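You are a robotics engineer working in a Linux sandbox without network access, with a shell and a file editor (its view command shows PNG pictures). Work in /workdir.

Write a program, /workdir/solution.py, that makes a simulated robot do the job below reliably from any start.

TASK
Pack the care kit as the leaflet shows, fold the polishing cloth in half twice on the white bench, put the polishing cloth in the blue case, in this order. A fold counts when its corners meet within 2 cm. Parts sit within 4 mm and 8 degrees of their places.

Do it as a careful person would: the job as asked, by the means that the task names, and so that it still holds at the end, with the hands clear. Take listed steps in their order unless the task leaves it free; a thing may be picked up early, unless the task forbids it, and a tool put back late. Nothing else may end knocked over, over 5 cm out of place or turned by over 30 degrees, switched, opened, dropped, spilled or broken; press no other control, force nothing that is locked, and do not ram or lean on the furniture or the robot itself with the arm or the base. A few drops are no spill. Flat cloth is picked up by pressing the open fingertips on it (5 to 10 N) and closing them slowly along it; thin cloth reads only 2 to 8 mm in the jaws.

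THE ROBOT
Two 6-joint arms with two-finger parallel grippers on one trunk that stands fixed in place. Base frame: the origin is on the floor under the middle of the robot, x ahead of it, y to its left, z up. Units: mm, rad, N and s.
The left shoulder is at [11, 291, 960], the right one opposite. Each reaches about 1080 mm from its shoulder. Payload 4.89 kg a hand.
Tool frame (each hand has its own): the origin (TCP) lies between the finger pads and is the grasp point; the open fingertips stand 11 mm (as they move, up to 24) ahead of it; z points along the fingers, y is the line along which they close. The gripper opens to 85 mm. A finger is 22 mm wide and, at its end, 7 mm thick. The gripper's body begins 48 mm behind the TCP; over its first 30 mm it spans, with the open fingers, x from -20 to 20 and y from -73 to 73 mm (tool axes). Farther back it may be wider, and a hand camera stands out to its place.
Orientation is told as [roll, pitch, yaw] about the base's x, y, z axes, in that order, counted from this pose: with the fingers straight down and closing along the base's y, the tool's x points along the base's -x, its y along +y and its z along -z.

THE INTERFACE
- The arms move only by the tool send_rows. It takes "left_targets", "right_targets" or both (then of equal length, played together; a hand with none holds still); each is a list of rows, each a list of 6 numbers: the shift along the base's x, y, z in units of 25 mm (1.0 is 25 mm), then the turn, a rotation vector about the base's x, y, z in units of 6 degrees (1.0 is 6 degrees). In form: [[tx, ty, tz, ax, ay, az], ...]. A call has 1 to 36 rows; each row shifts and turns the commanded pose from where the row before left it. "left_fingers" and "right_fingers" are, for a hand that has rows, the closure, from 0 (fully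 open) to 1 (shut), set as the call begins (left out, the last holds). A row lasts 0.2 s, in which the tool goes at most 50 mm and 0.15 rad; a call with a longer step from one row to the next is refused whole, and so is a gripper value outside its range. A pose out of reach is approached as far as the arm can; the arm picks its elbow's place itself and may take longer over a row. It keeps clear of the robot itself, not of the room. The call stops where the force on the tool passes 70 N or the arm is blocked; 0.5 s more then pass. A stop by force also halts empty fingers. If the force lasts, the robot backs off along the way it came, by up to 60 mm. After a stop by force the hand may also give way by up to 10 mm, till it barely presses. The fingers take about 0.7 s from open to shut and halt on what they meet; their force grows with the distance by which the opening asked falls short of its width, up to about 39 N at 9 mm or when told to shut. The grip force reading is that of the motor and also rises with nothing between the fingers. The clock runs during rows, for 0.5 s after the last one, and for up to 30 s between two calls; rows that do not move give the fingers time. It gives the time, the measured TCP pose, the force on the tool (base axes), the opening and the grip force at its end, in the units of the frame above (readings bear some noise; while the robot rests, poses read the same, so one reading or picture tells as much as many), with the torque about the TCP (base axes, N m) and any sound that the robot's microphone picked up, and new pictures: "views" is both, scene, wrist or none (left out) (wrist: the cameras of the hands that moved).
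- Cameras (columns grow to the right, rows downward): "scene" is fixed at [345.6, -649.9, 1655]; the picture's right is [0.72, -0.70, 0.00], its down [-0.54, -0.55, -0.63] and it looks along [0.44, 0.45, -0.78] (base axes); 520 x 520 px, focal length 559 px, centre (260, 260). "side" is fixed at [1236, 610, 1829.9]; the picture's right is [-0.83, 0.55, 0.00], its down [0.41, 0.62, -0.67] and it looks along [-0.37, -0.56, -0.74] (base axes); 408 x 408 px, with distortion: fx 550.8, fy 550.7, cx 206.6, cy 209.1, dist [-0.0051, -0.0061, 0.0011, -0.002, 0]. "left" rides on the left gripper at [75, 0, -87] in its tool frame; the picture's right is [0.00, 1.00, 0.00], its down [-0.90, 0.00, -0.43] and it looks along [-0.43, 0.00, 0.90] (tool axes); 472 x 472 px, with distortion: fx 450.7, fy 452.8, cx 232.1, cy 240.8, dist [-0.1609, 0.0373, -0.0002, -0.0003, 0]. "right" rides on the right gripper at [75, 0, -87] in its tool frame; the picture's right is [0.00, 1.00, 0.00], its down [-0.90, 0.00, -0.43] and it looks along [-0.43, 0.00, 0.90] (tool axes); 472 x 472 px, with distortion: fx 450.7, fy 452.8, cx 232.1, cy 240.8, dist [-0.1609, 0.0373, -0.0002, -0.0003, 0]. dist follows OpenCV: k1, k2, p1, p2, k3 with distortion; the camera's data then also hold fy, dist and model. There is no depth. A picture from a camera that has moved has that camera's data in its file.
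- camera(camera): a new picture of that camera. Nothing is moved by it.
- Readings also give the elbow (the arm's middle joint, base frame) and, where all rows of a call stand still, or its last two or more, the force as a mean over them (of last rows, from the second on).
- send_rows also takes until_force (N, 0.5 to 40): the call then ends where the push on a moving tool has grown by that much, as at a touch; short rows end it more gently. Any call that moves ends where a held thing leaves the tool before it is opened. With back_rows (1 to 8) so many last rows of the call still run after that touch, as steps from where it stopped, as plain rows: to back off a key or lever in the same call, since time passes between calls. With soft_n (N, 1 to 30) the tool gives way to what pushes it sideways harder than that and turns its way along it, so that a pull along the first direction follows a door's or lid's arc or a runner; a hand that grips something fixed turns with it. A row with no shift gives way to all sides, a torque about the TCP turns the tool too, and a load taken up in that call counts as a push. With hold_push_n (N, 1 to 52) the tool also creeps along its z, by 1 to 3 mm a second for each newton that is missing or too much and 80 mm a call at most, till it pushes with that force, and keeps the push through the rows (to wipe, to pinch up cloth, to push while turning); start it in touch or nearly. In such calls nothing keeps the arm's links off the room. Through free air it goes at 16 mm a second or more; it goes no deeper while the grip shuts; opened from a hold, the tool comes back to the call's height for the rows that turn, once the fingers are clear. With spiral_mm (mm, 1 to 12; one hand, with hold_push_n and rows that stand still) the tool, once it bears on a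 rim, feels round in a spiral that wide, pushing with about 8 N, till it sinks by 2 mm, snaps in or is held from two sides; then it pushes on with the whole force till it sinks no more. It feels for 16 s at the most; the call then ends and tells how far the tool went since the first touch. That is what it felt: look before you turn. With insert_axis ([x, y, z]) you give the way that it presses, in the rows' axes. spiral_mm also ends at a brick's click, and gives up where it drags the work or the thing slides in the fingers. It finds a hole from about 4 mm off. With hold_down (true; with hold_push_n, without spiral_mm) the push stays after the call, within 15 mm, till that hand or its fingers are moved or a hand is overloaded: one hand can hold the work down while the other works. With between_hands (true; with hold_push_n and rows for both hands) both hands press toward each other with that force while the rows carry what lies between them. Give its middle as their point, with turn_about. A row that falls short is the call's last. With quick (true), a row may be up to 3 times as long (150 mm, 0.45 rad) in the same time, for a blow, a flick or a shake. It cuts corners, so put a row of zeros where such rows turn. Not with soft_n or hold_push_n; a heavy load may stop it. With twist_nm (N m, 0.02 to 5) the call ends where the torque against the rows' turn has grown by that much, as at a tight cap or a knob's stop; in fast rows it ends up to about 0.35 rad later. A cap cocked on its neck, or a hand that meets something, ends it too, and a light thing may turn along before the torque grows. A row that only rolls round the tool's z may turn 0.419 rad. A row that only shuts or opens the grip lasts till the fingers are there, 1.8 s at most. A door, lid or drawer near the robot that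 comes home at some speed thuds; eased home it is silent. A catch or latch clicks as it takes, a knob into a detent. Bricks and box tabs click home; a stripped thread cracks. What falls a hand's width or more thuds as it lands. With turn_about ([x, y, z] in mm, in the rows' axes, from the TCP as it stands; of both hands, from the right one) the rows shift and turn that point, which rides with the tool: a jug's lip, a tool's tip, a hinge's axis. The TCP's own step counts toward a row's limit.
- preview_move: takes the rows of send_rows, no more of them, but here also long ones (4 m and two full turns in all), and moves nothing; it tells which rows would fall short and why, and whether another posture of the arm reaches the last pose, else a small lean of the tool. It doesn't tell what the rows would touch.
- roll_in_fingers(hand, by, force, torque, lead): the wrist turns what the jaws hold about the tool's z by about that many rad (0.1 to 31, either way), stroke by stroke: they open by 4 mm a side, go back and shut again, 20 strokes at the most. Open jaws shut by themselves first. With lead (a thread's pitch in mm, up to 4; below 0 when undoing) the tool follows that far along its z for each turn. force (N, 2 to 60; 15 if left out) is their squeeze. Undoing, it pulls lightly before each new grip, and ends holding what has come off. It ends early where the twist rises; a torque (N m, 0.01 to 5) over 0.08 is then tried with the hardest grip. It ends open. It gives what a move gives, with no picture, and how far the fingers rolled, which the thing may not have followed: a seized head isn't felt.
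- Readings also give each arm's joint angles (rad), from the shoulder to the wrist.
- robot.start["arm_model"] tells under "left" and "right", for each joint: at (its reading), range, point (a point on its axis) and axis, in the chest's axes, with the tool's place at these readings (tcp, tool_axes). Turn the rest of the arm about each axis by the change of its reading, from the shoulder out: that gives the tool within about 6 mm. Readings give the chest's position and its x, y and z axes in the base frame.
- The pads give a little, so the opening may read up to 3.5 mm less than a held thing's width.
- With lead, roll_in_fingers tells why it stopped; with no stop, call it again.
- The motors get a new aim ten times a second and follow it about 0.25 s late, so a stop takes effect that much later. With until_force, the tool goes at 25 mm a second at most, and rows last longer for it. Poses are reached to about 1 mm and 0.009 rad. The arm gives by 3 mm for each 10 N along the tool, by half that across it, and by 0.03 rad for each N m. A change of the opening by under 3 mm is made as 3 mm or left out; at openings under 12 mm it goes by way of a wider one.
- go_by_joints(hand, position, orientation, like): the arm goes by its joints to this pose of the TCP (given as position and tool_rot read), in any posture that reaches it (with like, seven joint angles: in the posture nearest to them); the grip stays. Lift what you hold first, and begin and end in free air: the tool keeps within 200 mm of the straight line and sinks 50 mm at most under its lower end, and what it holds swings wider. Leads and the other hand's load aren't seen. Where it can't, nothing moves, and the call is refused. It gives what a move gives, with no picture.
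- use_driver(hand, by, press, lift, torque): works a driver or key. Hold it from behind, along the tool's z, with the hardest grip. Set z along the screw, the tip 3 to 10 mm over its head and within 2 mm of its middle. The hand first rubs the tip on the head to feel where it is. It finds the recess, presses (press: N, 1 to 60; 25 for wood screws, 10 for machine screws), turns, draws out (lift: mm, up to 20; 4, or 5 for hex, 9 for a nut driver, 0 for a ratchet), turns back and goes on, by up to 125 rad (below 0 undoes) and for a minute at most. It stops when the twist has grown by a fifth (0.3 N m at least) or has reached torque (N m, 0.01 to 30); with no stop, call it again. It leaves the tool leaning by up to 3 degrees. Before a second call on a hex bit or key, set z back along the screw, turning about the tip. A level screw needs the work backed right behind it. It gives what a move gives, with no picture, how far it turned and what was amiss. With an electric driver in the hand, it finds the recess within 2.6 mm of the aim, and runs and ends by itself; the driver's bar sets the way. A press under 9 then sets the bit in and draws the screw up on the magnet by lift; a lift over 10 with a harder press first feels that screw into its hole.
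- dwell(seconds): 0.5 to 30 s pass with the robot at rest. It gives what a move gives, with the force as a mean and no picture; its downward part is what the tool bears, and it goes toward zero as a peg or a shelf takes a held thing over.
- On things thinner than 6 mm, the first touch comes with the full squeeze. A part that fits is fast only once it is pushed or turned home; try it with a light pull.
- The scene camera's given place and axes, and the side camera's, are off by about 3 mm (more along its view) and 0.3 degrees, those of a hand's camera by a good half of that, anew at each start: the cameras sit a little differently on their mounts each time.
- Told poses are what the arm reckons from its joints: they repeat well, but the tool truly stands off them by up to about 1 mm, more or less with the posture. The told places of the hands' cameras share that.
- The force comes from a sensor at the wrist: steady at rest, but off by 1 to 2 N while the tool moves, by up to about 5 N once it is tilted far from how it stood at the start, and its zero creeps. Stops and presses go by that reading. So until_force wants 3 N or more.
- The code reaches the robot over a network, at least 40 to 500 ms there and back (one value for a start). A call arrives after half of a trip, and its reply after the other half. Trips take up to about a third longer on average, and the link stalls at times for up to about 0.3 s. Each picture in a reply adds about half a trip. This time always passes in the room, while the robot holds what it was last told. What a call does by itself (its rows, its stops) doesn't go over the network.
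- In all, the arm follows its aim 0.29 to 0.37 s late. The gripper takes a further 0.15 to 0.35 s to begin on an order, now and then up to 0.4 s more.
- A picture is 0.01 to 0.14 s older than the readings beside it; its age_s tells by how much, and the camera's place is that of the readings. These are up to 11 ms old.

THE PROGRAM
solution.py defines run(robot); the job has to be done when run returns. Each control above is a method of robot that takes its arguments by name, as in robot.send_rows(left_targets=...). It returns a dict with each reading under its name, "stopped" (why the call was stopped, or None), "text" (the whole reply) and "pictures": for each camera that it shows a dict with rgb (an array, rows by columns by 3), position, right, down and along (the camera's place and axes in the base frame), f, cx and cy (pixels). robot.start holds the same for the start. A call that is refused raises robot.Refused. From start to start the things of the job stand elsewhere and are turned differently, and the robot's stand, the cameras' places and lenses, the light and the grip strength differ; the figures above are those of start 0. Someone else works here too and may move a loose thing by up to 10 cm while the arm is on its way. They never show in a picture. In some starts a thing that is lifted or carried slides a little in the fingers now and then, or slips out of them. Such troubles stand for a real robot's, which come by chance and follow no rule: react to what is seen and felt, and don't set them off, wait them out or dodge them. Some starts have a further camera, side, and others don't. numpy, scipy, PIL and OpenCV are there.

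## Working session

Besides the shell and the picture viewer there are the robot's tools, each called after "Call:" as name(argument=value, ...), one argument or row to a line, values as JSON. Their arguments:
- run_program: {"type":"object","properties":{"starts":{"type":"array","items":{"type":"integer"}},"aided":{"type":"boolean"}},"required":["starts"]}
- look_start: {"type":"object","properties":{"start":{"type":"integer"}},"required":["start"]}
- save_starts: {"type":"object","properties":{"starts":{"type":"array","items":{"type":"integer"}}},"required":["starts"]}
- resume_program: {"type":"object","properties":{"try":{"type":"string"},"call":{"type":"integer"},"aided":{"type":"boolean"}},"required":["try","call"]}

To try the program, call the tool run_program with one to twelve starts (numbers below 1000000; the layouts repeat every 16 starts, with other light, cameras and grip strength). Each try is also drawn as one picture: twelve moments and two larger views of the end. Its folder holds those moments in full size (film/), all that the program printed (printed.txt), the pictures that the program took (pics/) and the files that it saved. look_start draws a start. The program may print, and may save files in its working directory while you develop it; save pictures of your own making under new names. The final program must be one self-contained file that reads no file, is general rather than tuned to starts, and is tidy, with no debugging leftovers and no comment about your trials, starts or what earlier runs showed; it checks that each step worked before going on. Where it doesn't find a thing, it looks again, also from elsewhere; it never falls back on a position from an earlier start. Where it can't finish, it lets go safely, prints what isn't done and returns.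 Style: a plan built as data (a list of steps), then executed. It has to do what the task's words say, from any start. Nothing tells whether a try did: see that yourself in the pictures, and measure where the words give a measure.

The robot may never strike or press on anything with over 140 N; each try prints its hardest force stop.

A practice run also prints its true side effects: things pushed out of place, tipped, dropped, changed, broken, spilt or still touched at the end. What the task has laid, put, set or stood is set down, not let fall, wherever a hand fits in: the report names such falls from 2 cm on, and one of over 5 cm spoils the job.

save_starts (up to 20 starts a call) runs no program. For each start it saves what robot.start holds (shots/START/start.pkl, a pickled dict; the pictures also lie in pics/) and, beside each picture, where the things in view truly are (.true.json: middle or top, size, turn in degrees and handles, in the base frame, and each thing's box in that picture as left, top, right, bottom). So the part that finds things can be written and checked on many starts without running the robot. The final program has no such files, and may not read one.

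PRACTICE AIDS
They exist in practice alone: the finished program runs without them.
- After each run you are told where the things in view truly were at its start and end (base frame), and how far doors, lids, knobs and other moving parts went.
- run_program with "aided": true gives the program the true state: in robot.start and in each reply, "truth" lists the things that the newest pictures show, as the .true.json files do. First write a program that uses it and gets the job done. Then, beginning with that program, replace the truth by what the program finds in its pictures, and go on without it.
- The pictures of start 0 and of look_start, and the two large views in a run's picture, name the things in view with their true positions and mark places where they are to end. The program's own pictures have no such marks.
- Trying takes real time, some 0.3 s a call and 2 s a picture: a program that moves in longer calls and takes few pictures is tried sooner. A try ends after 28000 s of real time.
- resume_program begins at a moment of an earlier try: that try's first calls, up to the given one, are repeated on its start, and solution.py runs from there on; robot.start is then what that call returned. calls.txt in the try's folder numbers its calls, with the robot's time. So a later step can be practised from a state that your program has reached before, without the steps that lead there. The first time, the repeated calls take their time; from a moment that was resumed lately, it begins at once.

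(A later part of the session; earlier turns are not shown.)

View /workdir/v/c3.png

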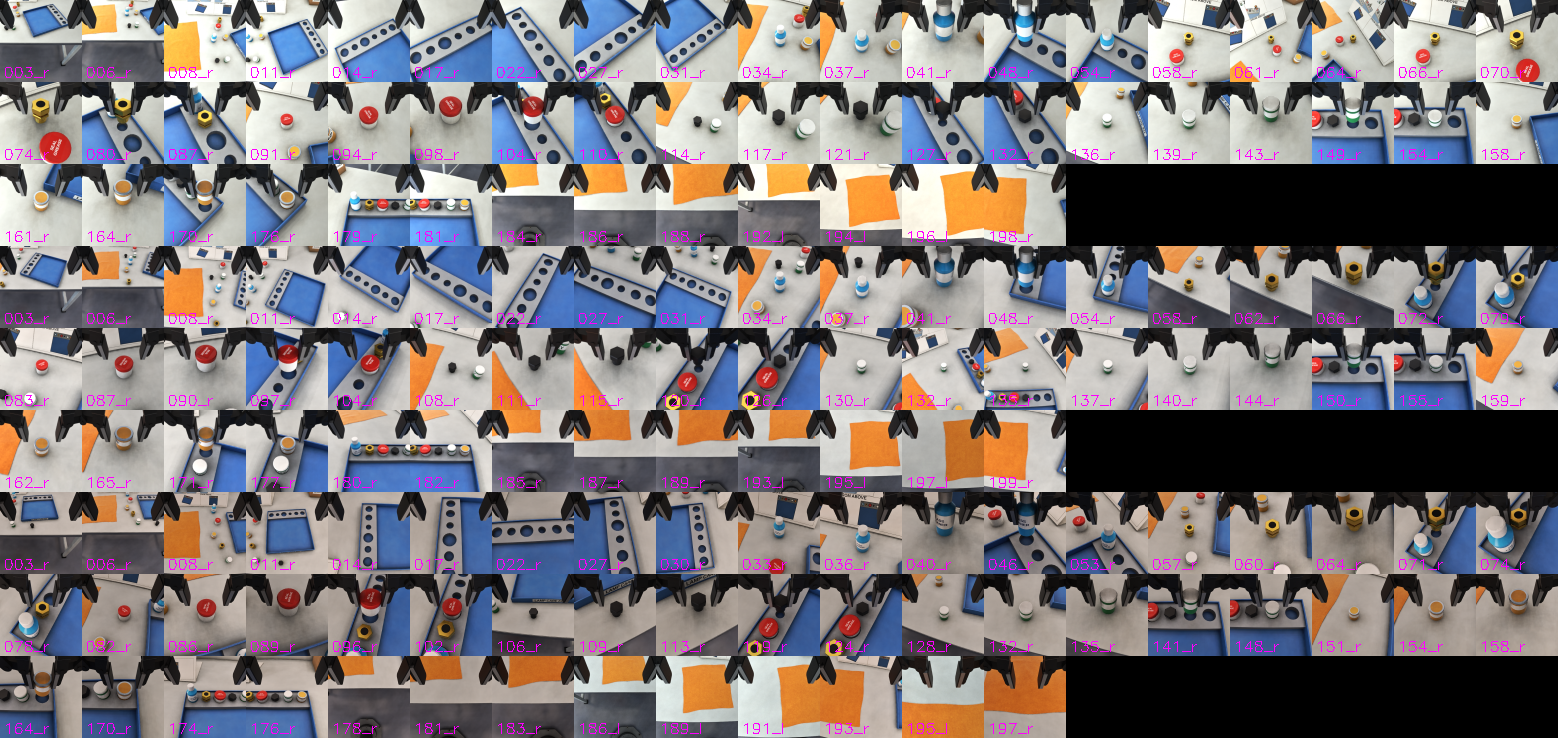

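View /workdir/v/c4.png

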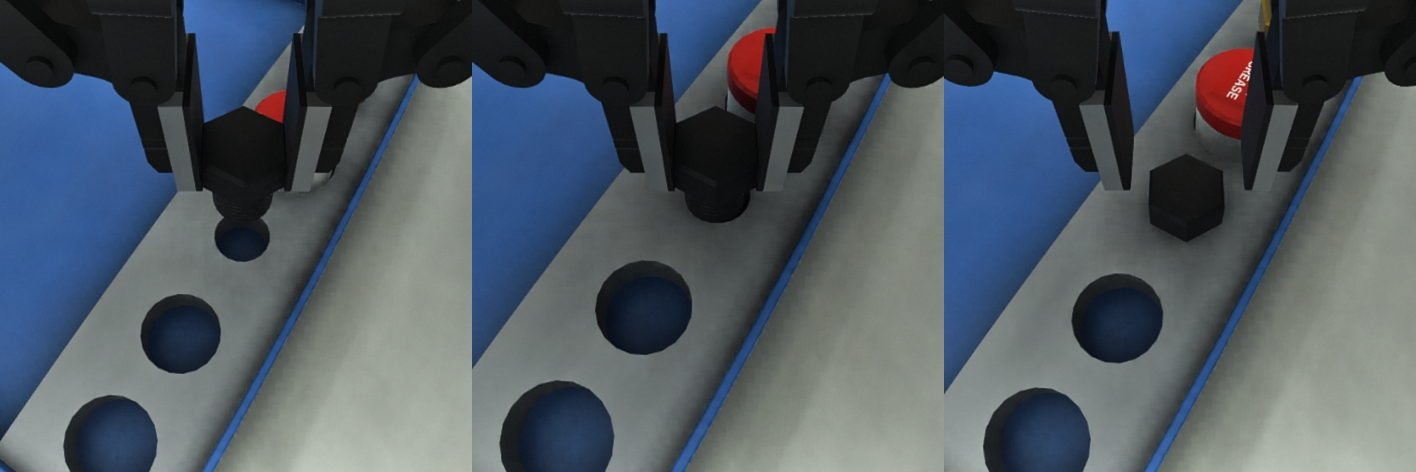

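```bash
cd /workdir && grep -n "def " solution.py | sed -n 1,140p | grep -i -E "insert|seat|place|lower|set|put|hole"; awk '/def (insert|seat|place|set_in|put)/{f=1} f{print; n++} n>85{exit}' solution.py; python3 -m py_compile solution.py && md5sum solution.py
```

```text
88:    def place(self, x, y):
632:    def hole(self, part):
650:def find_case(views, holes, was=None):
670:def hole_rims(view, case, parts, reach):
786:    def seat(self, part):
966:def turned_seats(cell, part):
972:def spare_places(cell, part, postures):
978:def standing_places(cell, part):
982:def lying_places(cell, part):
1123:def insert(cell, part, grip, case_checked):
1143:def set_aside(cell, part, grip, places):
1168:def in_hole(cell, part, view):
    def place(self, x, y):
        return self.xy + np.multiply.outer(x, heading(self.yaw)) + np.multiply.outer(y, heading(self.yaw + math.pi / 2))

    def local(self, xy):
        offset = np.asarray(xy)[..., :2] - self.xy
        return np.stack([offset @ heading(self.yaw), offset @ heading(self.yaw + math.pi / 2)], -1)


# ---------------------------------------------------------------- arms

class Reach:
    """Closed-form joint angles of one arm in its working posture (elbow up)."""

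    def __init__(self, model, chest):
        points = np.array(model["point"], float)
        self.mirror = np.diag([1.0, -np.sign(points[0, 1]), 1.0])
        self.base = self.mirror @ (points[0] + chest)
        axis = np.array(model["axis"][1], float)
        flat = lambda v: np.linalg.norm(v - (v @ axis) * axis)
        self.upper = flat(points[3] - points[1])
        self.fore = flat(points[4] - points[3])
        self.offset = abs((points[5] - points[0]) @ axis)
        along = np.array(model["axis"][6], float)
        link = points[6] - points[5]
        self.wrist = np.linalg.norm(link - (link @ along) * along)
        self.hand = abs((np.array(model["tcp"]) - points[5]) @ along)
        self.roll_limit = model["range"][6][1]

    def joints(self, p, axes):
        """Spare reach in mm, wrist bend and wrist roll at a pose."""
        x, z = self.mirror @ axes[:, 0], self.mirror @ axes[:, 2]
        w = self.mirror @ p - self.hand * z - self.base
        radius = math.hypot(w[0], w[1])
        if radius < 2 * self.offset:
            return -1e3, 0.0, 0.0
        swing = bearing(w) - math.asin(self.offset / radius)
        side = at(heading(swing + math.pi / 2), 0)
        link = unit(np.cross(z, side))
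        span = np.linalg.norm(w - self.offset * side - self.wrist * link)
        spare = min(self.upper + self.fore - span, span - 200.0)
        roll = math.atan2(np.cross(link, -x) @ z, link @ -x)
        return spare, math.asin(np.clip(side @ z, -1, 1)), roll

    def outward(self, xy):
        """The bearing of a place as seen from the arm's base."""
        return bearing(np.asarray(xy)[:2] - (self.mirror @ self.base)[:2])

    def slack(self, p, axes):
        """Above zero where the pose is reached with room to spare (about mm)."""
        spare, bend, roll = self.joints(np.asarray(p, float), axes)
        return min(spare - 6.0, 300 * (1.15 - abs(bend)), 300 * (self.roll_limit - 0.08 - abs(roll)))


class Rig:
    """The robot, with the poses that its hands were last sent to."""

    def __init__(self, robot):
        self.robot = robot
        self.reply = robot.start
        chest = np.array(robot.start["chest position"], float)
        self.reach = {h: Reach(robot.start["arm_model"][h], chest) for h in HANDS}
        self.aim = {h: self.pose(h) for h in HANDS}
        self.shut = {h: False for h in HANDS}

    def pose(self, hand):
        rpy = self.reply[hand + "_tool_rot"]
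        return (np.array(self.reply[hand + "_position"], float),
                Rotation.from_euler("xyz", rpy).as_matrix() @ TOOL_DOWN)

    def opening(self, hand):
        return float(self.reply[hand + "_gripper_width"])

    def rows(self, hand, path):
        """The steps from the hand's aim through a list of poses, in the robot's units."""
        return [[float(v) for v in (*((p - was) / 25), *(np.degrees(turn_between(was_axes, axes)) / 6))]
                for (was, was_axes), (p, axes) in zip([self.aim[hand]] + path, path)]

    def reaches(self, stages):
        """Whether the hands could go through these stages, each a pose for every hand."""
        call = {hand + "_targets": self.rows(hand, [stage[hand] for stage in stages]) for hand in stages[0]}
        return "fall short" not in self.robot.preview_move(**call)["text"]

    def send(self, paths, openings=None, **options):
        """Plays poses, one a row, for one or both hands. Tells whether all were reached."""
        count = max(len(path) for path in paths.values())
        paths = {h: list(path) + [path[-1]] * (count - len(path)) for h, path in paths.items()}
fd5bacbdaddd2b7335052a3482ad5c55  solution.py
```

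```bash
cd /workdir && sed -n 1085,1142p solution.py
```

```text
    for level in np.arange(CASE_RIM + 14, BENCH + 130, 8.0) + offset:
        way = rig.sweep(PACKER, *[(at(p, level), axes) for p, axes in (start, end)])[0]
        if all(clearance(cell, part, p + body @ axes.T) > 11 for p, axes in map(way, np.linspace(0, 1, 40))):
            break
    level += part.slide_room
    for p, axes in ((at(start[0], level), start[1]), (at(end[0], level), end[1]), (end[0] + UP * above, end[1])):
        if not rig.move(PACKER, p, axes, 30.0) and holds(cell, grip):
            rig.move(PACKER, p, axes, 30.0)
        if not holds(cell, grip):
            return False
    return True


def steer(cell, grip, foot):
    """Brings the foot of a held part to a point, trimming off what the arm falls short by."""
    rig = cell.rig
    for _ in range(2):
        error = foot - grip.part_at(rig.pose(PACKER)).foot
        if np.hypot(*error[:2]) < 0.6 and abs(error[2]) < 1.5:
            break
        rig.shift(PACKER, error, 15.0)


def review_grip(cell, part, grip):
    """Corrects the grip of a part that has slid down in the fingers. Gives the picture, with the parts marked."""
    view = cell.look(PACKER)
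    pose = cell.rig.pose(PACKER)
    held = grip.part_at(pose)
    fits = [fit_part(view, part, Sighting(held.foot - UP * drop, held.axes), 4.0, 3.0)
            for drop in np.arange(-4, 20 + part.slide_room)]
    seen = max(fits, key=lambda fit: fit.score - 0.1 * dist(fit.foot[:2], held.foot[:2]))
    if seen.score > 0.35 and abs(seen.foot[2] - held.foot[2]) > 1.5:
        grip.foot = pose[1].T @ (at(held.foot, seen.foot[2]) - pose[0])
    for other, sighting in cell.others(part) + [(part, grip.part_at(pose))]:
        hide_part(view, other, sighting)
    return view


def insert(cell, part, grip, case_checked):
    """Takes a held part to its hole and lowers it in. Tells whether it stands on the case's floor."""
    rig = cell.rig
    depth = lambda: grip.part_at(rig.pose(PACKER)).foot[2] - CASE_FLOOR
    cost, goal = best_placing(cell, part, grip, turned_seats(cell, part), give=1.0)
    if cost == math.inf or not carry(cell, part, grip, goal, INSERT_TOP - CASE_FLOOR + 28):
        return False
    view = review_grip(cell, part, grip)
    case, support = fit_case(view, cell.case, cell.unpacked(), (4.0, 2.0))
    if support < 0.3 and not case_checked:
        return False
    steer(cell, grip, at(goal.foot if support < 0.3 else case.hole(part), INSERT_TOP + 4))
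    rig.shift(PACKER, -UP * (depth() + 2), 2.5, until_force=4.0)
    if depth() > 3 and holds(cell, grip):
        review_grip(cell, part, grip)
    if depth() > 6 and holds(cell, grip):
        rig.stay([PACKER], 4, hold_push_n=8.0, spiral_mm=4.0, insert_axis=[0, 0, -1])
    return depth() <= 6
```

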